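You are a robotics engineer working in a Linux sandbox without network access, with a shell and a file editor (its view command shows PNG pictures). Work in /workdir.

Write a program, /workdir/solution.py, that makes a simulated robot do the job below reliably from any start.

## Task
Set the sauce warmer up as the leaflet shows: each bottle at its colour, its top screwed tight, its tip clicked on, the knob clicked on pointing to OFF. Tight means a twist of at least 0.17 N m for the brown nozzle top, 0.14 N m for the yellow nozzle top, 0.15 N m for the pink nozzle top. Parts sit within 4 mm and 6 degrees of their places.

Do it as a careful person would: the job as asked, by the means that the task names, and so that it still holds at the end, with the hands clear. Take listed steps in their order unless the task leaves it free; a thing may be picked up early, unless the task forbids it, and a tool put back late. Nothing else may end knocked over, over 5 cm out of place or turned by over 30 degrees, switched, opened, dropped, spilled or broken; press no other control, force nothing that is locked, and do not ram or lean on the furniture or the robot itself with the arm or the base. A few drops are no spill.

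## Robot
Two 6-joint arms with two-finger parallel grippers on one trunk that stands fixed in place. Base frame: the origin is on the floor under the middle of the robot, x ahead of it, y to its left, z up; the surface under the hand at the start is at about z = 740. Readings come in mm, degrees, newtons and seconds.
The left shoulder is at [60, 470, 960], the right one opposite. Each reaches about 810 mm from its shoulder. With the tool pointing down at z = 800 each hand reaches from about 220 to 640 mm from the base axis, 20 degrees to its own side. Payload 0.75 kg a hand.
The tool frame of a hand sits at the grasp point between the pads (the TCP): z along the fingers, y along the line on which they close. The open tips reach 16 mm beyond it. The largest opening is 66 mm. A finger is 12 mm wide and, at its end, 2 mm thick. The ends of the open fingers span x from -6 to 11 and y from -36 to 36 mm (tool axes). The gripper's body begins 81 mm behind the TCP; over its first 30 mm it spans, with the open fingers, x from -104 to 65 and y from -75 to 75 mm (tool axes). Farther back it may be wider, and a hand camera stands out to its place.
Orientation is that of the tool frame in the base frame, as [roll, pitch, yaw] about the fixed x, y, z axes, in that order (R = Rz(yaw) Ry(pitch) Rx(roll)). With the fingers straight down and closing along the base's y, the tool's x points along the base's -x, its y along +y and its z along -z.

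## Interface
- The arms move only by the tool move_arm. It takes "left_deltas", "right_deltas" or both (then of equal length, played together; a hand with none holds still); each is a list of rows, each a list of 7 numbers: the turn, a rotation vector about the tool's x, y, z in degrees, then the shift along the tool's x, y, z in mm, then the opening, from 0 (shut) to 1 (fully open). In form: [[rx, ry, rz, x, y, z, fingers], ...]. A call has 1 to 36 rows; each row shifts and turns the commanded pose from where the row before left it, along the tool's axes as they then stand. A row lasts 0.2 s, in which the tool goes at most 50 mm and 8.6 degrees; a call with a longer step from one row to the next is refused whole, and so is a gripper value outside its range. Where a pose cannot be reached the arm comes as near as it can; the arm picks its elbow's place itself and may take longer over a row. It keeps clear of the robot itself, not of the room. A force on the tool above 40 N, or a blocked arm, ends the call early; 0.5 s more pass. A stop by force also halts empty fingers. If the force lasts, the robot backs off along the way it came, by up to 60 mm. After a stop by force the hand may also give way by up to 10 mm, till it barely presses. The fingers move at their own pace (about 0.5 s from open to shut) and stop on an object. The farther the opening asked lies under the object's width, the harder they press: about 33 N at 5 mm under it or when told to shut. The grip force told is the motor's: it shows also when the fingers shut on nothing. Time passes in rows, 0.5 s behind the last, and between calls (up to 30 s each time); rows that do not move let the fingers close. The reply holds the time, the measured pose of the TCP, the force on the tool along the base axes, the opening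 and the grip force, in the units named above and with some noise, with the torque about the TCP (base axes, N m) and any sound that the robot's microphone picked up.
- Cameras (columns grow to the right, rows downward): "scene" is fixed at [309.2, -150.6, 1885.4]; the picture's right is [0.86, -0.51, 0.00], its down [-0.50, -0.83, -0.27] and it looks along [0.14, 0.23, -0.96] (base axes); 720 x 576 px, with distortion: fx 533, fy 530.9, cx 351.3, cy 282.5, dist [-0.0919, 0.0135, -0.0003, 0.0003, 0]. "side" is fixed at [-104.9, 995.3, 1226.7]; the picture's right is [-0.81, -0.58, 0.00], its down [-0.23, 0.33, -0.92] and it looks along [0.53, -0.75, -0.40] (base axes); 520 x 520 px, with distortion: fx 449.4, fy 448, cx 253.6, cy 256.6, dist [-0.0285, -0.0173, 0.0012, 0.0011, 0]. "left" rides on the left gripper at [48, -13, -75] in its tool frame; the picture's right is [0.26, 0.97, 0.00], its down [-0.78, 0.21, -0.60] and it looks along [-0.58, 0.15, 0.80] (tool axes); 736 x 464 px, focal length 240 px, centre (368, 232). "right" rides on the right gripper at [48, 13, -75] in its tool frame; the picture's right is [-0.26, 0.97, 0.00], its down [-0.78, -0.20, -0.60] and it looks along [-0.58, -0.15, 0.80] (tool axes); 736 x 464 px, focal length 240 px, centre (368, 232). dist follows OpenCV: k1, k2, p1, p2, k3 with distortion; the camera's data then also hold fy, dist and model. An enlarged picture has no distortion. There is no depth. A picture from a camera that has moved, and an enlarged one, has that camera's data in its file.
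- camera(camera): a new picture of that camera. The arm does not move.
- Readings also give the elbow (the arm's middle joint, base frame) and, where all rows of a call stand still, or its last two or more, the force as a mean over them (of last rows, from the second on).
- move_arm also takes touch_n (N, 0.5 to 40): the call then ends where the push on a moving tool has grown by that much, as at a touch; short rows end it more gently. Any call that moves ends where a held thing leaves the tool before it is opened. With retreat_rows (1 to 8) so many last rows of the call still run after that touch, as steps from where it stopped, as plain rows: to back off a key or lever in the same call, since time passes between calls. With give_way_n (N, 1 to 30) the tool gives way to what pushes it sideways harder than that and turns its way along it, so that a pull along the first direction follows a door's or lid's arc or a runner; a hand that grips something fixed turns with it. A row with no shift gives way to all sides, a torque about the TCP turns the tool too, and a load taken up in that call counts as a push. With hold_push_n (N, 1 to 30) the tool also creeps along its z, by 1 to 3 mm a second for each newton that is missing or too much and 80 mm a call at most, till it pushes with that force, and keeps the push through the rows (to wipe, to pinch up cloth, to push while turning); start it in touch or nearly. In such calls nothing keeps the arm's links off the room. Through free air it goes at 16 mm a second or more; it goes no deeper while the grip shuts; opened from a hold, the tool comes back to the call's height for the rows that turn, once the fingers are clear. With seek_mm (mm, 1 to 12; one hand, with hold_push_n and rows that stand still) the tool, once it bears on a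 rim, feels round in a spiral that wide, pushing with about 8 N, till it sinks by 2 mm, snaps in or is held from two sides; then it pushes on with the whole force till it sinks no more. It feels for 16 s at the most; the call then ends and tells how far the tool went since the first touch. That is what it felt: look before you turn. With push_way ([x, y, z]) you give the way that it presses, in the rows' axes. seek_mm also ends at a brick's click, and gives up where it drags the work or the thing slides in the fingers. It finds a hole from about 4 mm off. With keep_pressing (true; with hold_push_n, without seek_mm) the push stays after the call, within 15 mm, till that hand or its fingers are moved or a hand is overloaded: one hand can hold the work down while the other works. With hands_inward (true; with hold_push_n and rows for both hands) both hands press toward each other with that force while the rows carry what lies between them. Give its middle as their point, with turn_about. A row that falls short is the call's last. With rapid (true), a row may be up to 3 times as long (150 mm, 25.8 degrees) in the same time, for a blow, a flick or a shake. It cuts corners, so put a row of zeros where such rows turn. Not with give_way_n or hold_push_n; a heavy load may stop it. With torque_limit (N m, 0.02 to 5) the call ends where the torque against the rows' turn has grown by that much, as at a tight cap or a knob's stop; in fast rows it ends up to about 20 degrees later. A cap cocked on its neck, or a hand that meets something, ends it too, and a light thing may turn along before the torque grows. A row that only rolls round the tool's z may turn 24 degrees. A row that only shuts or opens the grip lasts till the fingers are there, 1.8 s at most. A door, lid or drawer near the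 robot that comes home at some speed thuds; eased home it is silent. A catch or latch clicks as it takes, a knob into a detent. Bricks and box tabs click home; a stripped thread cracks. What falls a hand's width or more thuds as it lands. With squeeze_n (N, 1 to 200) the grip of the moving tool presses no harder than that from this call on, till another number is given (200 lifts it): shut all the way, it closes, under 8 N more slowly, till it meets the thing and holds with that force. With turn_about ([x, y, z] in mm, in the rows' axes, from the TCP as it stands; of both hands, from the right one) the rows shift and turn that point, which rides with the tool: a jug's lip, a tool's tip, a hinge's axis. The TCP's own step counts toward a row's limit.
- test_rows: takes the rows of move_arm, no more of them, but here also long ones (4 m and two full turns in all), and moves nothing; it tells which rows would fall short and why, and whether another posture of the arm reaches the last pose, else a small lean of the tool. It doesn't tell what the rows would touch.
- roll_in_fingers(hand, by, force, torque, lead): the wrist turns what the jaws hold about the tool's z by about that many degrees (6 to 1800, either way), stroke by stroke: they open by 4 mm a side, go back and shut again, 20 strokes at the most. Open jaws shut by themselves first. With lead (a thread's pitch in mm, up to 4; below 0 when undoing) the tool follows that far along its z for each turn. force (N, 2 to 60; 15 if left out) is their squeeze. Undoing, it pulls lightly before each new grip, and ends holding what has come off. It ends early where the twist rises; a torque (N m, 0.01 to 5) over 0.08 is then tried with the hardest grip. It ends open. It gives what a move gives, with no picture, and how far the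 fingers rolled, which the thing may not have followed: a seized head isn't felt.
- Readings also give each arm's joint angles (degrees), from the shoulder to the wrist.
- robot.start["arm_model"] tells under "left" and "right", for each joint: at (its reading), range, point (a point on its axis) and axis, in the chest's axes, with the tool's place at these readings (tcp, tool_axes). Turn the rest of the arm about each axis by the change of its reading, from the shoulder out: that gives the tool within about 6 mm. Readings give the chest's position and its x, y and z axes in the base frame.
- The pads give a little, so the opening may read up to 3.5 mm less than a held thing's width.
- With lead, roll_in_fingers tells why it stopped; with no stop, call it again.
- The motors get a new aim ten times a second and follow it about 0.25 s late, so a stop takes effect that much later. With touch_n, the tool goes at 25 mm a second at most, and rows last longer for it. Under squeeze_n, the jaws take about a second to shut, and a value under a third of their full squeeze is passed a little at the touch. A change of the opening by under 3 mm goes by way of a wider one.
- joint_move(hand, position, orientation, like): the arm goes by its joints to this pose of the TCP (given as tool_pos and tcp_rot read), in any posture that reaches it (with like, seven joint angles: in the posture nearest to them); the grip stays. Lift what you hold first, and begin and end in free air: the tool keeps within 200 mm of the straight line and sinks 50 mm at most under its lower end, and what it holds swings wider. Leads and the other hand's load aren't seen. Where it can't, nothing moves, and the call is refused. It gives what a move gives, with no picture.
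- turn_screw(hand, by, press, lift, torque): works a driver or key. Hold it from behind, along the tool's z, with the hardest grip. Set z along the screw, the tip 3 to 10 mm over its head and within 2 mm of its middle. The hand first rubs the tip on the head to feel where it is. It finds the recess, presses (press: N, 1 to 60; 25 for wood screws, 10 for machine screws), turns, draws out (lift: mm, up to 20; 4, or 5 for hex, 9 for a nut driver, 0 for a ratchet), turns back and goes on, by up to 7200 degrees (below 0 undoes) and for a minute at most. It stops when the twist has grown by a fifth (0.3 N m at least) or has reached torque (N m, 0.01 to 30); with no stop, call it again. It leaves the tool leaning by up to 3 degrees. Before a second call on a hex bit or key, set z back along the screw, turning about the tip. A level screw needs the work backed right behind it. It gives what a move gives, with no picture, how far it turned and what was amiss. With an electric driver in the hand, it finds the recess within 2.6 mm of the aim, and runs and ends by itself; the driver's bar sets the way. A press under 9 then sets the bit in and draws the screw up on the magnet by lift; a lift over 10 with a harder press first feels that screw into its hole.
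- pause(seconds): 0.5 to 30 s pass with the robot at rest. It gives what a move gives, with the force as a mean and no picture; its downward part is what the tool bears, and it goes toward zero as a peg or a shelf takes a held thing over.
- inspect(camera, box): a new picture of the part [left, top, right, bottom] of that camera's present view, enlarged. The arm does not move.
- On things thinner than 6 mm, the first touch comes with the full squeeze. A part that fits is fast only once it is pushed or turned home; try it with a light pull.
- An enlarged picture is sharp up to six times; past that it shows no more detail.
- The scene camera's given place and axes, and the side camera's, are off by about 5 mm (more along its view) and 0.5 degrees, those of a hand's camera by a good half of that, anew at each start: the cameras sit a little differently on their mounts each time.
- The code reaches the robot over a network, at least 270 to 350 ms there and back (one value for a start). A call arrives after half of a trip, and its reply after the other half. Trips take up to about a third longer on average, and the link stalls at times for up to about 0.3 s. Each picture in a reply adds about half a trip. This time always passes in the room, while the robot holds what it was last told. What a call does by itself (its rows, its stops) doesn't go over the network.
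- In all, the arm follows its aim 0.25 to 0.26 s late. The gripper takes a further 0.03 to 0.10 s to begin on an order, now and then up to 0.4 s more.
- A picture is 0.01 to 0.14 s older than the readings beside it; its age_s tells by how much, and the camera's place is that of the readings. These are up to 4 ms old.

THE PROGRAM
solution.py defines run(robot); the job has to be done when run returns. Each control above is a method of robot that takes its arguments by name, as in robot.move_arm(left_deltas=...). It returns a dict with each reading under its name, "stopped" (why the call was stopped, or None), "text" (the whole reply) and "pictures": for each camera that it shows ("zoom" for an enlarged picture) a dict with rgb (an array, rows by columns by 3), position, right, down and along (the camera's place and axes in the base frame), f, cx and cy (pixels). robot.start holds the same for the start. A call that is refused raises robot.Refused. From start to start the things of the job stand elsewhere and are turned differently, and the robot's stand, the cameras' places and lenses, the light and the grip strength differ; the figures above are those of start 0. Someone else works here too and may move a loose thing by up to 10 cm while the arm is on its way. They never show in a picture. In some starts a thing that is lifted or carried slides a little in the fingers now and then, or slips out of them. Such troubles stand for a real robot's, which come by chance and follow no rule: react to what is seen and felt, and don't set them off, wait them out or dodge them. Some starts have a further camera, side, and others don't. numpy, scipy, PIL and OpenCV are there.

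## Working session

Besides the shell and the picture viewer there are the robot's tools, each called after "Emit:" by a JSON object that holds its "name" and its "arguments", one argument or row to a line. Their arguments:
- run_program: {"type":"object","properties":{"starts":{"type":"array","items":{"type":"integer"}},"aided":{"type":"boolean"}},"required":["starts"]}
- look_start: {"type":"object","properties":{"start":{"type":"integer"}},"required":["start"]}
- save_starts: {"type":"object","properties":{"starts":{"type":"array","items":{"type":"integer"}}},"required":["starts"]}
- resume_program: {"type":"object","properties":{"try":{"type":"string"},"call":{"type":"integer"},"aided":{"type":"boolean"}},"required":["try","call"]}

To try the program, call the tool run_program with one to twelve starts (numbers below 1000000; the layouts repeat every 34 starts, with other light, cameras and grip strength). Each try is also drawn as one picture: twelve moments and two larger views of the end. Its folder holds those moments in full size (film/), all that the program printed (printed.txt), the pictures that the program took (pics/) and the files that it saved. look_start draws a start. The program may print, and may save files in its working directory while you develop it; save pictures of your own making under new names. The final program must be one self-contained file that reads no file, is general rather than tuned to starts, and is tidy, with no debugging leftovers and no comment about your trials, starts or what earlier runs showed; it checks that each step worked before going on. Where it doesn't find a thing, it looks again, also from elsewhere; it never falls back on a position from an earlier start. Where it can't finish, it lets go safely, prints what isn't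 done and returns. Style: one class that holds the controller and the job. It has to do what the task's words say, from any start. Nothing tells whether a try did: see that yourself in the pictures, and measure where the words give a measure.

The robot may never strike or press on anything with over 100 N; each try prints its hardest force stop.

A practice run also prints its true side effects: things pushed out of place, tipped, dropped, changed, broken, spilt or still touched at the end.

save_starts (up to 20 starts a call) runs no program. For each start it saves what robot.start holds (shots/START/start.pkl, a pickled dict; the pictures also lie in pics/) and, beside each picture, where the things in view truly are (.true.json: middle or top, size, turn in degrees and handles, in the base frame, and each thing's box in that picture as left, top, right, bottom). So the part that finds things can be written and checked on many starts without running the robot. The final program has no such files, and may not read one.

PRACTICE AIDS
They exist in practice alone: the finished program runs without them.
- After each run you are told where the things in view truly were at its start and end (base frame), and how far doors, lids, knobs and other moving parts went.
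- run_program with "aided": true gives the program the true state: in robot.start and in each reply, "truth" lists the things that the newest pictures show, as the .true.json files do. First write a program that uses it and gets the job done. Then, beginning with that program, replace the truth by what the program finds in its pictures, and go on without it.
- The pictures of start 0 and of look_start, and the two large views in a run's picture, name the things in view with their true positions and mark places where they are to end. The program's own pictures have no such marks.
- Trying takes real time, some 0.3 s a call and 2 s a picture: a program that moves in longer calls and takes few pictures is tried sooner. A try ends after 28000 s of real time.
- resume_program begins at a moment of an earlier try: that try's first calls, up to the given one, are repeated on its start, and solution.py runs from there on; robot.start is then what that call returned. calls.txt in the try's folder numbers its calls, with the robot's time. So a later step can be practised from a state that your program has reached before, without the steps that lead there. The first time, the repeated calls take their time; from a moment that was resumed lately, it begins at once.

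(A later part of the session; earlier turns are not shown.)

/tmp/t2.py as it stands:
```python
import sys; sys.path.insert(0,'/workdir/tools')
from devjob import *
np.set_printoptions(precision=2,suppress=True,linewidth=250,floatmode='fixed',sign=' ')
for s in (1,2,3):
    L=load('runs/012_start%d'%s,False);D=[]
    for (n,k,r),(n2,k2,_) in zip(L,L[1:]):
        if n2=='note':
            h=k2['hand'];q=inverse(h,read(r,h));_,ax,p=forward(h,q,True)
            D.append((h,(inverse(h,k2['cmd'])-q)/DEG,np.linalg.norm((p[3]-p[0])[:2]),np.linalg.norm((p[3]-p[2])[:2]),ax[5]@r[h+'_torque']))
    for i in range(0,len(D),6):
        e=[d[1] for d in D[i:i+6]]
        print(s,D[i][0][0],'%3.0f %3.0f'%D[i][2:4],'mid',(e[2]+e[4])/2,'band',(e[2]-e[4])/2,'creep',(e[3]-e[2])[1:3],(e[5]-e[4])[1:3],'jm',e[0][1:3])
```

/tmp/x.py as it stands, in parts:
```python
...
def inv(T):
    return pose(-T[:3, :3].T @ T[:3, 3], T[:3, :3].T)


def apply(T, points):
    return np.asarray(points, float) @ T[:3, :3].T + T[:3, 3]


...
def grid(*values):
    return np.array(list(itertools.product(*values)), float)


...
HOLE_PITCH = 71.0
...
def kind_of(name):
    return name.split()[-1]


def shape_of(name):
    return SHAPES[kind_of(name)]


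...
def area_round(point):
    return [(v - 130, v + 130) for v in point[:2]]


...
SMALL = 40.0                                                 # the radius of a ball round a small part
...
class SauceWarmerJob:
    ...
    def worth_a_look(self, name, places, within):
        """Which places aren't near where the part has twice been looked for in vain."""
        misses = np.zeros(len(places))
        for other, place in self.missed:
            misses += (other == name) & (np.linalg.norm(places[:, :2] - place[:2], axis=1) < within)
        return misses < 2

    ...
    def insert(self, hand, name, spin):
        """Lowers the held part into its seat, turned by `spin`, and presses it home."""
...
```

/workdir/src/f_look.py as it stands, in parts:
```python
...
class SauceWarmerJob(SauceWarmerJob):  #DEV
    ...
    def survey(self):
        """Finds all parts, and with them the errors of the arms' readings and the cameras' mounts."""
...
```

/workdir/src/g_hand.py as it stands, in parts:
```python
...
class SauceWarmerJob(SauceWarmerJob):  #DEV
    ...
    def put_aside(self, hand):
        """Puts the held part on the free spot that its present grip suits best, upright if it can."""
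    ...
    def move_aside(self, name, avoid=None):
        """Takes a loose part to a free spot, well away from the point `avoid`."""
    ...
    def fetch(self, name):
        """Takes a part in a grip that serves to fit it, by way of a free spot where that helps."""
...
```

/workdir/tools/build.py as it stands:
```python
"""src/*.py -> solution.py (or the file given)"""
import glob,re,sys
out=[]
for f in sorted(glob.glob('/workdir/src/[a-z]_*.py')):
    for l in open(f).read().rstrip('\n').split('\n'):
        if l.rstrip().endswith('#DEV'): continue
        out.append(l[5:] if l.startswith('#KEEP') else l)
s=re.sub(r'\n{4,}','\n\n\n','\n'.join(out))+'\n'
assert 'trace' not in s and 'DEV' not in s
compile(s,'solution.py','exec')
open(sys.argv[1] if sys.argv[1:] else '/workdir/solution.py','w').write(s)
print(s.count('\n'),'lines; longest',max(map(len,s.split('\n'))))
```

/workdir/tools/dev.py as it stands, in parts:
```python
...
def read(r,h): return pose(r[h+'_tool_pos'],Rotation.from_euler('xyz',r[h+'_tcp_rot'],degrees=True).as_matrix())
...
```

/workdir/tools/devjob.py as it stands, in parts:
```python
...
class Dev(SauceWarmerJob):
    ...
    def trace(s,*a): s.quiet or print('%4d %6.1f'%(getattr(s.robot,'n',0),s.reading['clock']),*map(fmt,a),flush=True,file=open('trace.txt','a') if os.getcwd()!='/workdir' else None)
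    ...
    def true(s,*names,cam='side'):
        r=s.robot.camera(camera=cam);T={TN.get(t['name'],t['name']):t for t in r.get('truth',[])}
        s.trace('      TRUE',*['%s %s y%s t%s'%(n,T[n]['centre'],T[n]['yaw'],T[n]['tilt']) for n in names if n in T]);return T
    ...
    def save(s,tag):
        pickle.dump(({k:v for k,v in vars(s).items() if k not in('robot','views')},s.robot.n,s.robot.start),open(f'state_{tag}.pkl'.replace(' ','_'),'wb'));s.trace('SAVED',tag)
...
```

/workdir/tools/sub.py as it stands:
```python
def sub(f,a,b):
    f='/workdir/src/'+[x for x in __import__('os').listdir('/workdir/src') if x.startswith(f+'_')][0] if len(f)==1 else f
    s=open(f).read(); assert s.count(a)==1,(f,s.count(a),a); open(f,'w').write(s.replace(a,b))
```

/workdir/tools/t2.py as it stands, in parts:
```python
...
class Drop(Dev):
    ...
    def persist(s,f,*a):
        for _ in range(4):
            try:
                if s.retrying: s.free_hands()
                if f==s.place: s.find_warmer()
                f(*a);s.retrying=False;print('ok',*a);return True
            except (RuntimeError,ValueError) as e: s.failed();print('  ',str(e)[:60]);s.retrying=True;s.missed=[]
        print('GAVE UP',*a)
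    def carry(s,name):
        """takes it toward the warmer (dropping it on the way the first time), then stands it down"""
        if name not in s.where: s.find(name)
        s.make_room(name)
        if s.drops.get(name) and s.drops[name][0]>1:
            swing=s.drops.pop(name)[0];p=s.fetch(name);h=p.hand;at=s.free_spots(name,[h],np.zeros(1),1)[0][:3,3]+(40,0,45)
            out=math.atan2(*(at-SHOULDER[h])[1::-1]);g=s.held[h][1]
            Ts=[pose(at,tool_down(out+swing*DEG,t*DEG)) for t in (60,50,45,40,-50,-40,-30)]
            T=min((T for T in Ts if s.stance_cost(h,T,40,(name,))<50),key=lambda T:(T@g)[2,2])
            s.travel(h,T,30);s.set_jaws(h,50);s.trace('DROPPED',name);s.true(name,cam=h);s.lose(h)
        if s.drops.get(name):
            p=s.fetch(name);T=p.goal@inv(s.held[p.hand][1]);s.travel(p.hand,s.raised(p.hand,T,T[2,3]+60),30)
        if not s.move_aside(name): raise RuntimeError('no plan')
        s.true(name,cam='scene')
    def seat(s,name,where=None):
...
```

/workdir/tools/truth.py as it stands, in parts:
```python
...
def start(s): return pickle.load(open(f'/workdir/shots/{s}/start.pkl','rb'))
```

Emit:
{"name": "run_program", "arguments": {
  "starts": [600,602,603,634],
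  "aided": true
}}

```text
start 600: the program ran to its end; ended at 373 s after 144 calls; force stops 0; side effects: none; picture: runs/063_start600/film.png
truly, at the start (base frame, mm): warmer housing middle [517.0, 212.0, 788.0], turned -92.0 degrees; water pan middle [617.0, 582.0, 782.0], turned -100.0 degrees; bottle plate middle [432.0, 509.0, 757.0], turned -90.0 degrees; brown squeeze bottle middle [618.0, -241.0, 814.0], turned 77.0 degrees; yellow squeeze bottle middle [564.0, -21.0, 814.0], turned -31.0 degrees; pink squeeze bottle middle [580.0, -160.0, 814.0], turned 174.0 degrees; brown nozzle top middle [396.0, 35.0, 761.0], turned 42.0 degrees; brown tip cap middle [342.0, 70.0, 749.0], turned -107.0 degrees; yellow nozzle top middle [357.0, -163.0, 761.0], turned 140.0 degrees; yellow tip cap middle [349.0, -74.0, 749.0], turned 173.0 degrees; pink nozzle top middle [410.0, -269.0, 761.0], turned -144.0 degrees; pink tip cap middle [540.0, -244.0, 749.0], turned -129.0 degrees; thermostat knob middle [387.0, 232.0, 753.0], turned -171.0 degrees; leaflet middle [729.0, 104.0, 873.0], turned -89.0 degrees
truly, at the end (base frame, mm): warmer housing middle [517.0, 212.0, 788.0], turned -92.0 degrees; water pan middle [617.0, 582.0, 782.0], turned -100.0 degrees; bottle plate middle [432.0, 509.0, 757.0], turned -90.0 degrees; brown squeeze bottle middle [618.0, -241.0, 814.0], turned 77.0 degrees; yellow squeeze bottle middle [564.0, -21.0, 814.0], turned -31.0 degrees; pink squeeze bottle middle [580.0, -160.0, 814.0], turned 174.0 degrees; brown nozzle top middle [396.0, 35.0, 761.0], turned 42.0 degrees; brown tip cap middle [283.0, 82.0, 749.0], turned -154.0 degrees; yellow nozzle top middle [357.0, -163.0, 761.0], turned 140.0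 degrees; yellow tip cap middle [349.0, -74.0, 749.0], turned 173.0 degrees; pink nozzle top middle [410.0, -269.0, 761.0], turned -144.0 degrees; pink tip cap middle [305.0, -4.0, 749.0], turned -76.0 degrees; thermostat knob middle [387.0, 232.0, 753.0], turned -171.0 degrees; leaflet middle [729.0, 104.0, 873.0], turned -89.0 degrees
scenario 2 {'pink tip': [90], 'brown tip': [330]}
   the pink tip slipped out of the left hand
   no plan
   no plan
   no plan
GAVE UP pink tip
   the brown tip slipped out of the left hand
ok brown tip

start 602: the program ran to its end; ended at 333 s after 159 calls; force stops 0; side effects: none; picture: runs/063_start602/film.png
truly, at the start (base frame, mm): warmer housing middle [416.0, 220.0, 788.0], turned -90.0 degrees; water pan middle [585.0, 565.0, 782.0], turned -47.0 degrees; bottle plate middle [338.0, 517.0, 757.0], turned -54.0 degrees; brown squeeze bottle middle [689.0, -191.0, 814.0], turned -93.0 degrees; yellow squeeze bottle middle [521.0, -1.0, 814.0], turned -61.0 degrees; pink squeeze bottle middle [590.0, -118.0, 814.0], turned -102.0 degrees; brown nozzle top middle [411.0, -46.0, 761.0], turned -147.0 degrees; brown tip cap middle [340.0, -162.0, 749.0], turned 172.0 degrees; yellow nozzle top middle [290.0, -130.0, 761.0], turned 164.0 degrees; yellow tip cap middle [513.0, 88.0, 749.0], turned 35.0 degrees; pink nozzle top middle [512.0, -254.0, 761.0], turned 158.0 degrees; pink tip cap middle [337.0, 19.0, 749.0], turned 139.0 degrees; thermostat knob middle [281.0, -5.0, 753.0], turned 17.0 degrees
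truly, at the end (base frame, mm): warmer housing middle [416.0, 220.0, 788.0], turned -90.0 degrees; water pan middle [585.0, 565.0, 782.0], turned -47.0 degrees; bottle plate middle [338.0, 517.0, 757.0], turned -54.0 degrees; brown squeeze bottle middle [689.0, -191.0, 814.0], turned -93.0 degrees; yellow squeeze bottle middle [563.0, 420.0, 814.0], turned -32.0 degrees; pink squeeze bottle middle [590.0, -118.0, 814.0], turned -102.0 degrees; brown nozzle top middle [411.0, -46.0, 761.0], turned -147.0 degrees; brown tip cap middle [500.0, 478.0, 749.0], turned 75.0 degrees; yellow nozzle top middle [290.0, -130.0, 761.0], turned 164.0 degrees; yellow tip cap middle [382.0, 643.0, 749.0], turned 50.0 degrees; pink nozzle top middle [512.0, -254.0, 761.0], turned 158.0 degrees; pink tip cap middle [337.0, 19.0, 749.0], turned 139.0 degrees; thermostat knob middle [281.0, -5.0, 753.0], turned 17.0 degrees; crepe pan middle [340.0, 1055.0, 752.0], turned -90.0 degrees; wind guard middle [520.0, 1065.0, 766.0], turned -90.0 degrees
scenario 0 {'brown tip': [360], 'yellow tip': [60]}
   min() iterable argument is empty
ok brown tip
   min() iterable argument is empty
ok yellow tip

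start 603: the program ran to its end; ended at 447 s after 168 calls; force stops 0; side effects: none; picture: runs/063_start603/film.png
truly, at the start (base frame, mm): warmer housing middle [514.0, 217.0, 788.0], turned -88.0 degrees; water pan middle [671.0, 511.0, 782.0], turned -169.0 degrees; bottle plate middle [442.0, 565.0, 757.0], turned -66.0 degrees; brown squeeze bottle middle [516.0, -225.0, 814.0], turned -177.0 degrees; yellow squeeze bottle middle [568.0, -21.0, 814.0], turned 134.0 degrees; pink squeeze bottle middle [555.0, -131.0, 814.0], turned -141.0 degrees; brown nozzle top middle [390.0, 87.0, 761.0], turned -28.0 degrees; brown tip cap middle [259.0, -38.0, 749.0], turned 29.0 degrees; yellow nozzle top middle [377.0, -42.0, 761.0], turned -45.0 degrees; yellow tip cap middle [557.0, -288.0, 749.0], turned 15.0 degrees; pink nozzle top middle [400.0, -289.0, 761.0], turned -142.0 degrees; pink tip cap middle [403.0, -200.0, 749.0], turned 66.0 degrees; thermostat knob middle [316.0, 28.0, 753.0], turned -113.0 degrees; leaflet middle [721.0, 174.0, 873.0], turned -89.0 degrees
truly, at the end (base frame, mm): warmer housing middle [514.0, 217.0, 788.0], turned -88.0 degrees; water pan middle [671.0, 511.0, 782.0], turned -169.0 degrees; bottle plate middle [442.0, 565.0, 757.0], turned -66.0 degrees; brown squeeze bottle middle [516.0, -225.0, 814.0], turned -177.0 degrees; yellow squeeze bottle middle [568.0, -21.0, 814.0], turned 134.0 degrees; pink squeeze bottle middle [555.0, -131.0, 814.0], turned -141.0 degrees; brown nozzle top middle [390.0, 87.0, 761.0], turned -28.0 degrees; brown tip cap middle [277.0, 188.0, 749.0], turned 36.0 degrees; yellow nozzle top middle [377.0, -42.0, 761.0], turned -45.0 degrees; yellow tip cap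 middle [557.0, -288.0, 749.0], turned 15.0 degrees; pink nozzle top middle [400.0, -289.0, 761.0], turned -142.0 degrees; pink tip cap middle [294.0, 65.0, 747.0], turned -180.0 degrees; thermostat knob middle [316.0, 28.0, 753.0], turned -113.0 degrees; leaflet middle [721.0, 174.0, 873.0], turned -89.0 degrees
scenario 1 {'pink tip': [300], 'brown tip': [30]}
   the pink tip slipped out of the left hand
   no plan
   no plan
   no plan
GAVE UP pink tip
   the brown tip slipped out of the left hand
   no plan
   no plan
   no plan
GAVE UP brown tip

start 634: the program ran to its end; ended at 379 s after 142 calls; force stops 0; side effects: none; picture: runs/063_start634/film.png
truly, at the start (base frame, mm): warmer housing middle [517.0, 212.0, 788.0], turned -92.0 degrees; water pan middle [617.0, 582.0, 782.0], turned -100.0 degrees; bottle plate middle [432.0, 509.0, 757.0], turned -90.0 degrees; brown squeeze bottle middle [618.0, -241.0, 814.0], turned 77.0 degrees; yellow squeeze bottle middle [564.0, -21.0, 814.0], turned -31.0 degrees; pink squeeze bottle middle [580.0, -160.0, 814.0], turned 174.0 degrees; brown nozzle top middle [396.0, 35.0, 761.0], turned 42.0 degrees; brown tip cap middle [342.0, 70.0, 749.0], turned -107.0 degrees; yellow nozzle top middle [357.0, -163.0, 761.0], turned 140.0 degrees; yellow tip cap middle [349.0, -74.0, 749.0], turned 173.0 degrees; pink nozzle top middle [410.0, -269.0, 761.0], turned -144.0 degrees; pink tip cap middle [540.0, -244.0, 749.0], turned -129.0 degrees; thermostat knob middle [387.0, 232.0, 753.0], turned -171.0 degrees; leaflet middle [729.0, 104.0, 873.0], turned -89.0 degrees
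truly, at the end (base frame, mm): warmer housing middle [517.0, 212.0, 788.0], turned -92.0 degrees; water pan middle [617.0, 582.0, 782.0], turned -100.0 degrees; bottle plate middle [432.0, 509.0, 757.0], turned -90.0 degrees; brown squeeze bottle middle [618.0, -241.0, 814.0], turned 77.0 degrees; yellow squeeze bottle middle [564.0, -21.0, 814.0], turned -31.0 degrees; pink squeeze bottle middle [580.0, -160.0, 814.0], turned 174.0 degrees; brown nozzle top middle [396.0, 35.0, 761.0], turned 42.0 degrees; brown tip cap middle [320.0, -4.0, 747.0], turned 109.0 degrees; yellow nozzle top middle [357.0, -163.0, 761.0], turned 140.0 degrees; yellow tip cap middle [349.0, -74.0, 749.0], turned 173.0 degrees; pink nozzle top middle [410.0, -269.0, 761.0], turned -144.0 degrees; pink tip cap middle [284.0, 61.0, 749.0], turned -14.0 degrees; thermostat knob middle [387.0, 232.0, 753.0], turned -171.0 degrees; leaflet middle [729.0, 104.0, 873.0], turned -89.0 degrees
scenario 3 {'brown tip': [270], 'pink tip': [360]}
   the brown tip slipped out of the left hand
   no plan
   no plan
   no plan
GAVE UP brown tip
   the pink tip slipped out of the left hand
ok pink tip
```

```bash
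cd /workdir; for s in 600 603 634; do echo == $s; grep "search\|examined\|TRUE\|DROPPED\|plan \|aside" runs/063_start$s/trace.txt | awk '$2>115' | uniq -f2 | cut -c1-280 | head -24; done
python3 - <<'EOF'
s=open('tools/t2.py').read()
s=s.replace("        if not s.move_aside(name): raise RuntimeError('no plan')\n","        p=s.fetch(name);s.trace('FETCHED',p.cost);s.put_aside(p.hand)\n")
open('tools/t2.py','w').write(s)
EOF
```

```text
== 600
  60  153.1 plan pink tip 1.50 left True <0.4 -0.7 22.4 y120.0 t5.0> <520.9 167.6 937.6 y28.0 t0.0>
  70  178.2 DROPPED pink tip
  71  178.2       TRUE pink tip [305.0, -4.0, 749.0] y-76.0 t180
  81  198.2 search pink tip 0.73 <303.7 -8.1 740.0 y0.0 t0.0>
  81  198.2 search fallen pink tip 0.74 <303.5 -7.1 756.4 y-22.4 t9.2>
  88  231.1 examined pink tip <303.7 -8.1 740.0 y0.0 t0.0> [0.52 0.52 0.32 0.39 0.31 0.34 0.32 0.30 0.31 0.37 0.36 0.38 0.35 0.37 0.71] [0.73 0.69 0.71] <304.9 -8.1 757.2 y180.0 t0.4> [-0.00 -0.01 -1.00]
  89  231.1       TRUE pink tip [305.0, -4.0, 749.0] y-76.0 t180
  89  231.1 aside pink tip inf
  98  254.8 plan brown tip 0.66 left True <1.7 -1.0 21.7 y150.0 t0.0> <525.9 309.5 937.6 y13.0 t0.0>
 108  281.3 DROPPED brown tip
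 109  281.3       TRUE brown tip [339.0, 174.0, 747.0] y165.0 t90
 119  299.8 search brown tip 0.53 <337.5 167.4 740.0 y0.0 t0.0>
 119  299.8 search fallen brown tip 0.60 <338.5 167.8 738.5 y161.1 t15.7>
 125  330.7 examined brown tip <337.5 167.4 740.0 y0.0 t0.0> [0.32 0.32 0.26 0.25 0.38 0.44 0.27 0.27 0.25 0.26 0.65 0.69 0.29 0.24 0.27] [0.62 0.73 0.71] <341.2 178.4 745.7 y-97.5 t88.3> [-0.26 -0.97 0.03]
 126  330.7       TRUE brown tip [339.0, 174.0, 747.0] y165.0 t90
 126  330.7 aside brown tip 25.33 left <-8.3 0.0 21.6 y180.0 t48.0> <279.6 80.0 740.0 y-135.0 t0.0>
 144  372.1       TRUE brown tip [283.0, 82.0, 749.0] y-154.0 t0
== 603
  59  151.3 plan pink tip 1.63 left True <-0.6 -0.6 22.4 y45.0 t5.0> <523.7 179.6 937.6 y107.0 t0.0>
  70  179.4 DROPPED pink tip
  71  179.4       TRUE pink tip [294.0, 65.0, 747.0] y-180.0 t90
  81  197.3 search pink tip 0.64 <297.9 67.0 740.0 y0.0 t0.0>
  81  197.3 search fallen pink tip 0.67 <297.8 55.5 743.9 y-37.4 t87.5>
  87  226.8 examined pink tip <297.8 55.5 743.9 y-37.4 t87.5> [0.65 0.30 0.26 0.26 0.29 0.64 0.29 0.28 0.29 0.26 0.31 0.72 0.31 0.27 0.22] [0.70 0.67 0.78] <296.6 74.6 745.4 y90.4 t89.8> [0.01 -1.00 -0.00]
  88  226.8       TRUE pink tip [294.0, 65.0, 747.0] y-180.0 t90
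  88  226.8 aside pink tip inf
  97  251.1 plan brown tip 1.11 left True <1.7 -1.0 21.7 y150.0 t0.0> <518.6 321.5 937.6 y17.0 t0.0>
 106  270.8 DROPPED brown tip
 107  270.8       TRUE brown tip [277.0, 188.0, 749.0] y36.0 t180
 117  291.0 search brown tip 0.32 <278.7 186.6 740.0 y0.0 t0.0>
 117  291.0 search fallen brown tip 0.61 <461.8 282.2 837.4 y3.9 t53.3>
 123  321.0 examined brown tip <461.8 282.2 837.4 y3.9 t53.3> [0.36 0.10 0.13 0.17 0.32 0.44 0.33 0.27 0.25 0.27 0.11 0.43 0.19 0.29 0.10] [0.45 0.42 0.44] <458.7 274.8 830.0 y-89.1 t87.1> [-0.03 1.00 -0.05]
 124  321.0       TRUE brown tip [277.0, 188.0, 749.0] y36.0 t180
 153  386.1 search brown tip 0.33 <279.7 190.7 740.0 y0.0 t0.0>
 153  386.1 search fallen brown tip 0.44 <455.0 339.4 830.9 y129.5 t64.2>
 159  421.8 examined brown tip <455.0 339.4 830.9 y129.5 t64.2> [0.44 0.28 0.50 0.28 0.28 0.45 0.31 0.31 0.50 0.29 0.26 0.43 0.27 0.25 0.27] [0.69 0.32 0.48] <448.6 348.1 830.1 y1.1 t88.0> [1.00 0.04 0.04]
 160  421.8       TRUE brown tip [277.0, 188.0, 749.0] y36.0 t180
 160  421.8 aside brown tip 29.62 left <-8.3 0.0 21.6 y180.0 t48.0> <282.5 220.0 740.0 y90.0 t0.0>
 162  434.1 aside brown tip inf
== 634
  50  142.0 DROPPED brown tip
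  51  142.0       TRUE brown tip [320.0, -4.0, 747.0] y109.0 t90
  62  168.3 search brown tip 0.48 <322.0 -6.7 740.0 y0.0 t0.0>
  62  168.3 search fallen brown tip 0.58 <311.2 -12.3 741.6 y28.1 t76.7>
  68  198.4 examined brown tip <311.2 -12.3 741.6 y28.1 t76.7> [0.72 0.33 0.59 0.74 0.33 0.30 0.27 0.29 0.40 0.57 0.34 0.28 0.31 0.29 0.25] [0.64 0.74 0.83] <310.1 -10.7 746.5 y24.6 t89.7> [0.95 0.33 0.01]
  69  198.4       TRUE brown tip [320.0, -4.0, 747.0] y109.0 t90
  69  198.4 aside brown tip inf
  78  221.8 plan pink tip 5.42 right False <-1.5 -2.6 23.7 y-120.0 t22.0> <280.0 60.0 740.0 y30.0 t0.0>
  96  257.9 plan pink tip 1.49 left True <0.4 -0.7 22.4 y120.0 t5.0> <520.7 168.2 937.6 y28.0 t0.0>
 106  283.1 DROPPED pink tip
 107  283.1       TRUE pink tip [345.0, 43.0, 747.0] y-121.0 t90
 117  301.9 search pink tip 0.60 <345.0 39.0 740.0 y0.0 t0.0>
 117  301.9 search fallen pink tip 0.68 <351.6 34.9 746.5 y-83.0 t84.0>
 123  332.2 examined pink tip <351.6 34.9 746.5 y-83.0 t84.0> [0.78 0.32 0.37 0.35 0.32 0.32 0.37 0.82 0.39 0.36 0.35 0.32 0.33 0.57 0.32] [0.84 0.75 0.86] <351.5 35.2 746.0 y-30.8 t90.0> [-0.85 0.52 -0.00]
 124  332.2       TRUE pink tip [345.0, 43.0, 747.0] y-121.0 t90
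 124  332.2 aside pink tip 28.24 left <-8.3 0.0 21.6 y180.0 t48.0> <280.0 60.0 740.0 y-135.0 t0.0>
 142  378.0       TRUE pink tip [284.0, 61.0, 749.0] y-14.0 t0
```

```bash
cd /workdir; cat > /tmp/e2.py <<'EOF'
import sys; sys.path.insert(0,'/workdir/tools')
from sub import sub
sub('f','''                scores *= self.worth_a_look(name, poses[:, :3, 3], 35 * (body.bound < SMALL))
''','''                scores *= self.worth_a_look(name, poses[:, :3, 3], 35 * (body.bound < SMALL))
                if kind_of(name) == "tip":                  # the end of a label looks much like one
                    off = apply(inv(self.where["housing"]), poses[:, :3, 3]) - MIDDLE_LABEL
                    scores *= np.any(np.abs(off) > (125, 22, 30), axis=1)
''')
sub('f','''            label = grid(-35 + HOLE_PITCH * hole + np.arange(-30, 31, 4), (-57, -53, -49), (83.7,))
''','''            label = MIDDLE_LABEL + grid(HOLE_PITCH * hole + np.arange(-30, 31, 4), (-4, 0, 4), (0,))
''')
sub('c','HOLE_PITCH = 71.0\n','MIDDLE_LABEL = np.array([-35.0, -53.0, 83.7])\nHOLE_PITCH = 71.0\n')
sub('e','0.5, 0.64 ','0.5, 0.62 ')
sub('g','''        last = self.fallen.get(name, self.where.get(name))
''','''        last, small = self.fallen.get(name, self.where.get(name)), shape_of(name).bound < SMALL
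''')
sub('g','lowest = 1020 if name in self.fallen or shape_of(name).bound > SMALL else 900','lowest = 900 if small and name not in self.fallen else 1020')
sub('g','area_round(middle), last, 0.36)','area_round(middle), last, 0.26 if small else 0.36)')
sub('g','''        support, T = max(best, key=lambda pair: pair[0])
''','''        _, (second, _), (first, T) = sorted(best, key=lambda pair: pair[0])
''')
sub('g','        return support, T if T[2, 2] < 0.97','        return (first + second) / 2, T if T[2, 2] < 0.97')
EOF
python3 /tmp/e2.py; python3 tools/build.py /tmp/x.py
rm -rf /tmp/ticket; mkdir /tmp/ticket
cat > solution.py <<'EOF'
import sys; sys.path.insert(0,'/workdir/tools')
import t2
def run(robot):
    p=robot.start['pictures']; key=round(float(p['scene']['rgb'].mean()),1)
    t2.run(robot,[{'pink tip':[300],'brown tip':[30]},{'pink tip':[300],'brown tip':[30]},{'pink tip':[90],'brown tip':[270]},{'brown tip':[270],'pink tip':[90]}])
EOF
```

```text
2328 lines; longest 117
```

Emit:
{"name": "run_program", "arguments": {
  "starts": [603,637,600,634],
  "aided": true
}}

```text
start 603: the program ran to its end; ended at 619 s after 237 calls; force stops 0; side effects: none; picture: runs/064_start603/film.png
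truly, at the start (base frame, mm): warmer housing middle [514.0, 217.0, 788.0], turned -88.0 degrees; water pan middle [671.0, 511.0, 782.0], turned -169.0 degrees; bottle plate middle [442.0, 565.0, 757.0], turned -66.0 degrees; brown squeeze bottle middle [516.0, -225.0, 814.0], turned -177.0 degrees; yellow squeeze bottle middle [568.0, -21.0, 814.0], turned 134.0 degrees; pink squeeze bottle middle [555.0, -131.0, 814.0], turned -141.0 degrees; brown nozzle top middle [390.0, 87.0, 761.0], turned -28.0 degrees; brown tip cap middle [259.0, -38.0, 749.0], turned 29.0 degrees; yellow nozzle top middle [377.0, -42.0, 761.0], turned -45.0 degrees; yellow tip cap middle [557.0, -288.0, 749.0], turned 15.0 degrees; pink nozzle top middle [400.0, -289.0, 761.0], turned -142.0 degrees; pink tip cap middle [403.0, -200.0, 749.0], turned 66.0 degrees; thermostat knob middle [316.0, 28.0, 753.0], turned -113.0 degrees; leaflet middle [721.0, 174.0, 873.0], turned -89.0 degrees
truly, at the end (base frame, mm): warmer housing middle [514.0, 217.0, 788.0], turned -88.0 degrees; water pan middle [671.0, 511.0, 782.0], turned -169.0 degrees; bottle plate middle [442.0, 565.0, 757.0], turned -66.0 degrees; brown squeeze bottle middle [516.0, -225.0, 814.0], turned -177.0 degrees; yellow squeeze bottle middle [568.0, -21.0, 814.0], turned 134.0 degrees; pink squeeze bottle middle [555.0, -131.0, 814.0], turned -141.0 degrees; brown nozzle top middle [390.0, 87.0, 761.0], turned -28.0 degrees; brown tip cap middle [331.0, 437.0, 747.0], turned 102.0 degrees; yellow nozzle top middle [377.0, -42.0, 761.0], turned -45.0 degrees; yellow tip cap middle [557.0, -288.0, 749.0], turned 15.0 degrees; pink nozzle top middle [400.0, -289.0, 761.0], turned -142.0 degrees; pink tip cap middle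 [285.0, 301.0, 747.0], turned -120.0 degrees; thermostat knob middle [316.0, 28.0, 753.0], turned -113.0 degrees
scenario 0 {'pink tip': [300], 'brown tip': [30]}
   the pink tip slipped out of the left hand
ok pink tip
   the brown tip slipped out of the left hand
ok brown tip

start 637: the program ran to its end; ended at 386 s after 154 calls; force stops 0; side effects: none; picture: runs/064_start637/film.png
truly, at the start (base frame, mm): warmer housing middle [514.0, 217.0, 788.0], turned -88.0 degrees; water pan middle [671.0, 511.0, 782.0], turned -169.0 degrees; bottle plate middle [442.0, 565.0, 757.0], turned -66.0 degrees; brown squeeze bottle middle [516.0, -225.0, 814.0], turned -177.0 degrees; yellow squeeze bottle middle [568.0, -21.0, 814.0], turned 134.0 degrees; pink squeeze bottle middle [555.0, -131.0, 814.0], turned -141.0 degrees; brown nozzle top middle [390.0, 87.0, 761.0], turned -28.0 degrees; brown tip cap middle [259.0, -38.0, 749.0], turned 29.0 degrees; yellow nozzle top middle [377.0, -42.0, 761.0], turned -45.0 degrees; yellow tip cap middle [557.0, -288.0, 749.0], turned 15.0 degrees; pink nozzle top middle [400.0, -289.0, 761.0], turned -142.0 degrees; pink tip cap middle [403.0, -200.0, 749.0], turned 66.0 degrees; thermostat knob middle [316.0, 28.0, 753.0], turned -113.0 degrees
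truly, at the end (base frame, mm): warmer housing middle [514.0, 217.0, 788.0], turned -88.0 degrees; water pan middle [671.0, 511.0, 782.0], turned -169.0 degrees; bottle plate middle [442.0, 565.0, 757.0], turned -66.0 degrees; brown squeeze bottle middle [516.0, -225.0, 814.0], turned -177.0 degrees; yellow squeeze bottle middle [568.0, -21.0, 814.0], turned 134.0 degrees; pink squeeze bottle middle [555.0, -131.0, 814.0], turned -141.0 degrees; brown nozzle top middle [390.0, 87.0, 761.0], turned -28.0 degrees; brown tip cap middle [281.0, 178.0, 747.0], turned -119.0 degrees; yellow nozzle top middle [377.0, -42.0, 761.0], turned -45.0 degrees; yellow tip cap middle [557.0, -288.0, 749.0], turned 15.0 degrees; pink nozzle top middle [400.0, -289.0, 761.0], turned -142.0 degrees; pink tip cap middle [282.0, 298.0, 747.0], turned 60.0 degrees; thermostat knob middle [316.0, 28.0, 753.0], turned -113.0 degrees; leaflet middle [721.0, 174.0, 873.0], turned -89.0 degrees
scenario 2 {'pink tip': [90], 'brown tip': [270]}
   the pink tip slipped out of the left hand
ok pink tip
   the brown tip slipped out of the left hand
ok brown tip

start 600: the program ran to its end; ended at 493 s after 192 calls; force stops 0; side effects: none; picture: runs/064_start600/film.png
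truly, at the start (base frame, mm): warmer housing middle [517.0, 212.0, 788.0], turned -92.0 degrees; water pan middle [617.0, 582.0, 782.0], turned -100.0 degrees; bottle plate middle [432.0, 509.0, 757.0], turned -90.0 degrees; brown squeeze bottle middle [618.0, -241.0, 814.0], turned 77.0 degrees; yellow squeeze bottle middle [564.0, -21.0, 814.0], turned -31.0 degrees; pink squeeze bottle middle [580.0, -160.0, 814.0], turned 174.0 degrees; brown nozzle top middle [396.0, 35.0, 761.0], turned 42.0 degrees; brown tip cap middle [342.0, 70.0, 749.0], turned -107.0 degrees; yellow nozzle top middle [357.0, -163.0, 761.0], turned 140.0 degrees; yellow tip cap middle [349.0, -74.0, 749.0], turned 173.0 degrees; pink nozzle top middle [410.0, -269.0, 761.0], turned -144.0 degrees; pink tip cap middle [540.0, -244.0, 749.0], turned -129.0 degrees; thermostat knob middle [387.0, 232.0, 753.0], turned -171.0 degrees; leaflet middle [729.0, 104.0, 873.0], turned -89.0 degrees
truly, at the end (base frame, mm): warmer housing middle [517.0, 212.0, 788.0], turned -92.0 degrees; water pan middle [617.0, 582.0, 782.0], turned -100.0 degrees; bottle plate middle [432.0, 509.0, 757.0], turned -90.0 degrees; brown squeeze bottle middle [618.0, -241.0, 814.0], turned 77.0 degrees; yellow squeeze bottle middle [564.0, -21.0, 814.0], turned -31.0 degrees; pink squeeze bottle middle [580.0, -160.0, 814.0], turned 174.0 degrees; brown nozzle top middle [396.0, 35.0, 761.0], turned 42.0 degrees; brown tip cap middle [278.0, 246.0, 747.0], turned 61.0 degrees; yellow nozzle top middle [357.0, -163.0, 761.0], turned 140.0 degrees; yellow tip cap middle [349.0, -74.0, 749.0], turned 173.0 degrees; pink nozzle top middle [410.0, -269.0, 761.0], turned -144.0 degrees; pink tip cap middle [285.0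, -278.0, 747.0], turned -62.0 degrees; thermostat knob middle [387.0, 232.0, 753.0], turned -171.0 degrees
scenario 3 {'brown tip': [270], 'pink tip': [90]}
   the brown tip slipped out of the left hand
ok brown tip
   the pink tip slipped out of the left hand
ok pink tip

start 634: the program ran to its end; ended at 430 s after 168 calls; force stops 0; side effects: none; picture: runs/064_start634/film.png
truly, at the start (base frame, mm): warmer housing middle [517.0, 212.0, 788.0], turned -92.0 degrees; water pan middle [617.0, 582.0, 782.0], turned -100.0 degrees; bottle plate middle [432.0, 509.0, 757.0], turned -90.0 degrees; brown squeeze bottle middle [618.0, -241.0, 814.0], turned 77.0 degrees; yellow squeeze bottle middle [564.0, -21.0, 814.0], turned -31.0 degrees; pink squeeze bottle middle [580.0, -160.0, 814.0], turned 174.0 degrees; brown nozzle top middle [396.0, 35.0, 761.0], turned 42.0 degrees; brown tip cap middle [342.0, 70.0, 749.0], turned -107.0 degrees; yellow nozzle top middle [357.0, -163.0, 761.0], turned 140.0 degrees; yellow tip cap middle [349.0, -74.0, 749.0], turned 173.0 degrees; pink nozzle top middle [410.0, -269.0, 761.0], turned -144.0 degrees; pink tip cap middle [540.0, -244.0, 749.0], turned -129.0 degrees; thermostat knob middle [387.0, 232.0, 753.0], turned -171.0 degrees; leaflet middle [729.0, 104.0, 873.0], turned -89.0 degrees
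truly, at the end (base frame, mm): warmer housing middle [517.0, 212.0, 788.0], turned -92.0 degrees; water pan middle [617.0, 582.0, 782.0], turned -100.0 degrees; bottle plate middle [432.0, 509.0, 757.0], turned -90.0 degrees; brown squeeze bottle middle [618.0, -241.0, 814.0], turned 77.0 degrees; yellow squeeze bottle middle [564.0, -21.0, 814.0], turned -31.0 degrees; pink squeeze bottle middle [580.0, -160.0, 814.0], turned 174.0 degrees; brown nozzle top middle [396.0, 35.0, 761.0], turned 42.0 degrees; brown tip cap middle [281.0, 646.0, 747.0], turned 120.0 degrees; yellow nozzle top middle [357.0, -163.0, 761.0], turned 140.0 degrees; yellow tip cap middle [349.0, -74.0, 749.0], turned 173.0 degrees; pink nozzle top middle [410.0, -269.0, 761.0], turned -144.0 degrees; pink tip cap middle [282.0, 301.0, 747.0], turned -118.0 degrees; thermostat knob middle [387.0, 232.0, 753.0], turned -171.0 degrees; crepe pan middle [340.0, 1055.0, 752.0], turned -90.0 degrees
scenario 1 {'pink tip': [300], 'brown tip': [30]}
   the pink tip slipped out of the left hand
ok pink tip
   the brown tip slipped out of the left hand
ok brown tip
```

```bash
cd /workdir; for s in 603 637 600 634; do echo == $s; grep "examined\|TRUE\|DROPPED\|plan \|FETCHED\|held\|NOTE\|shut" runs/064_start$s/trace.txt | awk '/DROPPED/{f=1} f' | uniq -f2 | sed 's/\[0\.[0-9 .]\{60,\}\]//' | cut -c1-200 | head -42; done
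```

```text
== 603
  70  179.4 DROPPED pink tip
  71  179.4       TRUE pink tip [321.0, 166.0, 747.0] y154.0 t90
  87  229.2 examined pink tip <328.7 174.7 743.4 y10.1 t87.6>  [0.66 0.71 0.83] <329.2 175.6 744.0 y-33.7 t89.6> [-0.44 -0.90 -0.01]
  88  229.2       TRUE pink tip [321.0, 166.0, 747.0] y154.0 t90
  88  229.2 plan pink tip 25.27 left True <11.5 -0.0 17.8 y-0.0 t70.0> <523.7 179.5 937.6 y-133.0 t0.0>
  95  250.9 shut 12.50 32.80 [-1.25 0.49 0.55]
  97  253.0 held pink tip 0.77 0.64 [-0.2 -0.0 -1.8] [0.11 -0.45 -0.03] 12.50
  97  253.0 FETCHED 25.27
  99  257.9 held pink tip 0.81 0.66 [0.01 -0.05 -0.16] [0.16 -0.30 -0.05] 12.50
 108  271.6       TRUE pink tip [285.0, 301.0, 747.0] y-120.0 t90
 108  271.6 plan brown tip 1.11 left True <1.7 -1.0 21.7 y150.0 t0.0> <518.6 321.4 937.6 y17.0 t0.0>
 116  287.1 shut 12.50 32.60 [0.98 -1.37 -1.35]
 118  289.1 held brown tip 0.72 0.69 [-1.8 0.1 1.0] [-0.23 0.01 0.00] 12.50
 120  296.1 DROPPED brown tip
 121  296.1       TRUE brown tip [285.0, 148.0, 749.0] y47.0 t180
 137  346.2 examined brown tip <395.4 84.6 773.2 y159.0 t27.1>  [0.30 0.30 0.21] <392.2 88.4 774.5 y-180.0 t0.1> [0.00 -0.00 -1.00]
 138  346.2       TRUE brown tip [285.0, 148.0, 749.0] y47.0 t180
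 144  378.1 examined brown tip <285.7 146.5 740.0 y0.0 t0.0>  [0.61 0.60 0.62] <288.0 149.2 756.8 y180.0 t0.4> [-0.00 -0.01 -1.00]
 145  378.1       TRUE brown tip [285.0, 148.0, 749.0] y47.0 t180
 180  479.4 examined brown tip <525.3 -217.3 895.4 y-101.8 t78.9>  [0.28 0.26 0.38] <526.5 -215.5 892.2 y30.5 t88.8> [-0.86 -0.51 -0.02]
 181  479.4       TRUE brown tip [285.0, 148.0, 749.0] y47.0 t180
 215  575.2 examined brown tip <289.0 152.0 740.0 y0.0 t0.0>  [0.52 0.55 0.68] <288.4 149.3 756.0 y180.0 t0.5> [-0.00 -0.01 -1.00]
 216  575.2       TRUE brown tip [285.0, 148.0, 749.0] y47.0 t180
 216  575.2 plan brown tip 100.02 left True <-7.5 7.5 -1.7 y-45.0 t45.0> <518.6 321.4 937.6 y-13.0 t0.0>
 222  594.3 shut 12.50 32.40 [2.9 -0.8 -0.7]
 224  596.4 held brown tip 0.77 0.65 [-0.31 0.21 -1.04] [0.33 0.27 0.04] 12.50
 224  596.4 FETCHED 100.02
 226  601.9 held brown tip 0.74 0.66 [-0.06 -0.01 0.01] [0.31 -0.01 0.03] 12.50
 237  617.8       TRUE brown tip [331.0, 437.0, 747.0] y102.0 t90
== 637
  70  182.4 DROPPED pink tip
  71  182.4       TRUE pink tip [325.0, 117.0, 747.0] y-48.0 t90
  87  234.6 examined pink tip <328.2 118.3 740.0 y0.0 t0.0>  [0.63 0.74 0.79] <336.5 124.4 744.0 y36.1 t89.7> [-0.74 -0.67 -0.01]
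  88  234.6       TRUE pink tip [325.0, 117.0, 747.0] y-48.0 t90
  88  234.6 plan pink tip 24.69 left True <-11.5 0.0 17.8 y180.0 t70.0> <524.0 178.4 937.6 y47.0 t0.0>
  93  254.4 shut 12.60 33.00 [0.11 -1.50 0.49]
  95  256.5 held pink tip 0.79 0.80 [0.6 0.1 -2.0] [0.34 -0.53 -0.11] 12.60
  95  256.5 FETCHED 24.69
  97  262.0 held pink tip 0.85 0.80 [0.09 0.01 -0.40] [0.20 -0.22 -0.06] 12.60
 106  275.4       TRUE pink tip [282.0, 298.0, 747.0] y60.0 t90
 106  275.4 plan brown tip 1.04 left True <1.7 -1.0 21.7 y150.0 t0.0> <519.0 320.3 937.6 y17.0 t0.0>
 114  290.3 shut 12.20 33.40 [-0.07 0.05 0.60]
 116  292.4 held brown tip 0.85 0.62 [-0.33 0.29 0.34] [0.08 -0.16 -0.00] 12.20
 118  300.7 DROPPED brown tip
 119  300.7       TRUE brown tip [400.0, 148.0, 747.0] y-71.0 t90
 135  348.2 examined brown tip <398.0 147.2 751.6 y5.0 t56.4>  [0.66 0.68 0.68] <395.7 146.5 744.4 y-154.3 t89.5> [0.94 0.34 -0.01]
 136  348.2       TRUE brown tip [400.0, 148.0, 747.0] y-71.0 t90
 136  348.2 plan brown tip 30.08 left True <-13.0 0.0 12.6 y0.0 t90.0> <519.0 320.3 937.6 y-118.0 t0.0>
 141  365.6 shut 12.20 33.10 [1.7 -0.8 1.1]
 143  367.6 held brown tip 0.64 0.76 [-0.54 0.09 -1.34] [-0.01 0.74 -0.20] 12.20
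 143  367.6 FETCHED 30.08
 145  372.1 held brown tip 0.65 0.79 [0.14 -0.04 -0.39] [-0.02 0.15 -0.17] 12.20
 154  385.6       TRUE brown tip [281.0, 178.0, 747.0] y-119.0 t90
== 600
  54  143.6 DROPPED brown tip
  55  143.6       TRUE brown tip [312.0, -13.0, 747.0] y121.0 t90
  72  198.2 examined brown tip <314.9 -29.0 745.1 y58.5 t84.9>  [0.66 0.69 0.84] <302.6 -21.2 747.3 y29.9 t89.7> [0.87 0.50 0.01]
  73  198.2       TRUE brown tip [312.0, -13.0, 747.0] y121.0 t90
  73  198.2 plan brown tip 27.17 left True <-13.0 0.0 12.6 y0.0 t90.0> <525.7 309.3 937.6 y73.0 t0.0>
  80  224.4 shut 12.40 20.60 [-0.18 0.46 -0.85]
  82  226.4 held brown tip 0.58 0.78 [-0.63 0.15 -0.63] [0.02 -0.58 -0.07] 12.40
  82  226.4 FETCHED 27.17
  84  231.4 held brown tip 0.64 0.78 [-0.20 0.04 -0.00] [0.02 -0.23 -0.07] 12.30
  93  246.0       TRUE brown tip [278.0, 246.0, 747.0] y61.0 t90
  93  246.0 plan pink tip 5.48 right False <-1.5 -2.6 23.7 y-120.0 t22.0> <279.4 60.0 740.0 y30.0 t0.0>
 103  269.6       TRUE pink tip [572.0, -293.0, 749.0] y-130.0 t0
 109  299.3 examined pink tip <568.3 -299.3 740.0 y0.0 t0.0>  [0.67 0.73 0.78] <568.7 -297.3 739.4 y-0.0 t0.1> [-0.00 -0.00 1.00]
 110  299.3       TRUE pink tip [572.0, -293.0, 749.0] y-130.0 t0
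 110  299.3 plan pink tip 6.46 right False <-3.6 -2.1 23.8 y-150.0 t27.0> <279.4 60.0 740.0 y60.0 t0.0>
 115  315.7 shut 12.40 20.50 [-1.0 -0.5 -1.6]
 117  317.7 held pink tip 0.85 0.61 [-0.16 -0.19 -1.20] [-0.21 -0.17 0.02] 12.40
 119  324.9 held pink tip 0.88 0.61 [-0.01 0.02 0.10] [-0.03 0.04 0.00] 12.40
 127  337.9 plan pink tip 1.55 left True <-0.0 -0.9 22.4 y90.0 t5.0> <520.6 167.4 937.6 y58.0 t0.0>
 133  354.4 shut 12.80 20.70 [-1.11 1.07 -0.09]
 135  356.4 held pink tip 0.84 0.62 [-0.25 0.18 0.24] [0.15 0.22 -0.01] 12.80
 137  363.1 DROPPED pink tip
 138  363.1       TRUE pink tip [304.0, 6.0, 749.0] y-180.0 t180
 154  412.9 examined pink tip <302.1 2.1 740.0 y0.0 t0.0>  [0.67 0.63 0.71] <303.9 2.0 757.2 y180.0 t0.3> [-0.00 -0.00 -1.00]
 155  412.9       TRUE pink tip [304.0, 6.0, 749.0] y-180.0 t180
 155  412.9 plan pink tip 115.75 right False <-7.5 -7.5 -1.7 y45.0 t45.0> <279.4 -270.6 746.9 y180.0 t90.0>
 161  438.2 shut 12.80 20.80 [1.09 0.51 -1.00]
 163  440.2 held pink tip 0.78 0.69 [1.03 -0.07 -0.55] [-0.24 -0.67 -0.03] 12.80
 165  446.0 held pink tip 0.80 0.76 [0.18 0.07 -0.43] [-0.34 -0.30 -0.04] 12.80
 173  459.1 plan pink tip 28.59 right True <-8.2 -8.2 17.8 y-135.0 t70.0> <520.6 167.4 937.6 y13.0 t0.0>
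 179  471.0 shut 12.40 21.10 [1.6 0.8 0.7]
 181  473.0 held pink tip 0.72 0.76 [1.06 -0.05 -0.14] [-0.11 -0.31 0.03] 12.40
 181  473.0 FETCHED 28.59
 183  478.6 held pink tip 0.75 0.77 [0.03 -0.04 -0.17] [-0.10 -0.12 0.03] 12.40
 192  492.2       TRUE pink tip [285.0, -278.0, 747.0] y-62.0 t90
== 634
  73  191.3 DROPPED pink tip
  74  191.3       TRUE pink tip [328.0, 53.0, 747.0] y178.0 t90
  92  252.1 examined pink tip <328.0 59.5 744.0 y-152.6 t83.7>  [0.72 0.75 0.81] <327.0 58.6 746.1 y178.8 t89.8> [-0.04 -1.00 0.00]
  93  252.1       TRUE pink tip [328.0, 53.0, 747.0] y178.0 t90
  93  252.1 plan pink tip 26.99 left True <-11.1 -3.0 17.8 y-165.0 t70.0> <520.8 168.2 937.6 y28.0 t0.0>
 100  274.0 shut 12.20 33.30 [-0.77 -0.41 1.50]
 102  276.1 held pink tip 0.85 0.61 [-0.37 -0.17 -1.15] [0.07 -0.26 -0.01] 12.20
 102  276.1 FETCHED 26.99
 104  281.3 held pink tip 0.88 0.61 [0.02 -0.08 0.02] [0.01 -0.02 -0.00] 12.20
 114  296.5       TRUE pink tip [282.0, 301.0, 747.0] y-118.0 t90
 114  296.5 plan brown tip 0.66 left True <1.7 -1.0 21.7 y150.0 t0.0> <525.8 310.1 937.6 y13.0 t0.0>
 122  311.6 shut 12.50 32.80 [-1.1 0.4 -1.8]
 124  313.7 held brown tip 0.78 0.66 [-0.20 -0.03 0.09] [-0.05 0.28 0.00] 12.50
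 126  320.9 DROPPED brown tip
 127  320.9       TRUE brown tip [265.0, 30.0, 747.0] y67.0 t90
 145  381.5 examined brown tip <266.8 34.3 746.3 y66.9 t75.5>  [0.71 0.56 0.71] <255.0 31.2 745.7 y-27.0 t88.1> [0.91 -0.40 0.03]
 146  381.5       TRUE brown tip [265.0, 30.0, 747.0] y67.0 t90
 146  381.5 plan brown tip 24.24 left True <-11.5 0.0 17.8 y180.0 t70.0> <525.8 310.1 937.6 y73.0 t0.0>
 153  401.5 shut 12.50 33.20 [-0.08 -0.43 0.33]
 155  403.6 held brown tip 0.84 0.64 [0.23 -0.12 -0.63] [0.01 -0.38 -0.00] 12.50
 155  403.6 FETCHED 24.24
 157  412.8 held brown tip 0.83 0.64 [0.05 -0.00 -0.13] [-0.08 -0.16 0.02] 12.50
 168  428.7       TRUE brown tip [281.0, 646.0, 747.0] y120.0 t90
```

```bash
cd /workdir; cat >> tools/t2.py <<'EOF'
def run2(robot,plans):
    for k,(c,swing) in enumerate(plans):
        try: os.mkdir('/tmp/ticket/%d'%k);break
        except FileExistsError: pass
    j=Drop(Log(robot));j.born=time.time();j.limit=600;print('scenario',k,c,swing)
    try:
        j.survey();j.save('survey')
        for n in ('pan','plate',c+' bottle',c+' top'): j.persist(j.place,n)
        j.drops={c+' tip':[swing]}
        try: j.carry(c+' tip')
        except (RuntimeError,ValueError) as e: print(e);j.retrying=True
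        j.persist(j.place,c+' tip');j.true(c+' tip',c+' top',cam='left')
    except Exception: print(traceback.format_exc()[-200:])
EOF
rm -rf /tmp/ticket; mkdir /tmp/ticket
printf "import sys; sys.path.insert(0,'/workdir/tools')\nimport t2\ndef run(robot): t2.run2(robot,[('pink',300),('brown',270),('pink',90),('brown',30)])\n" > solution.py
```

```text
(no output)
```

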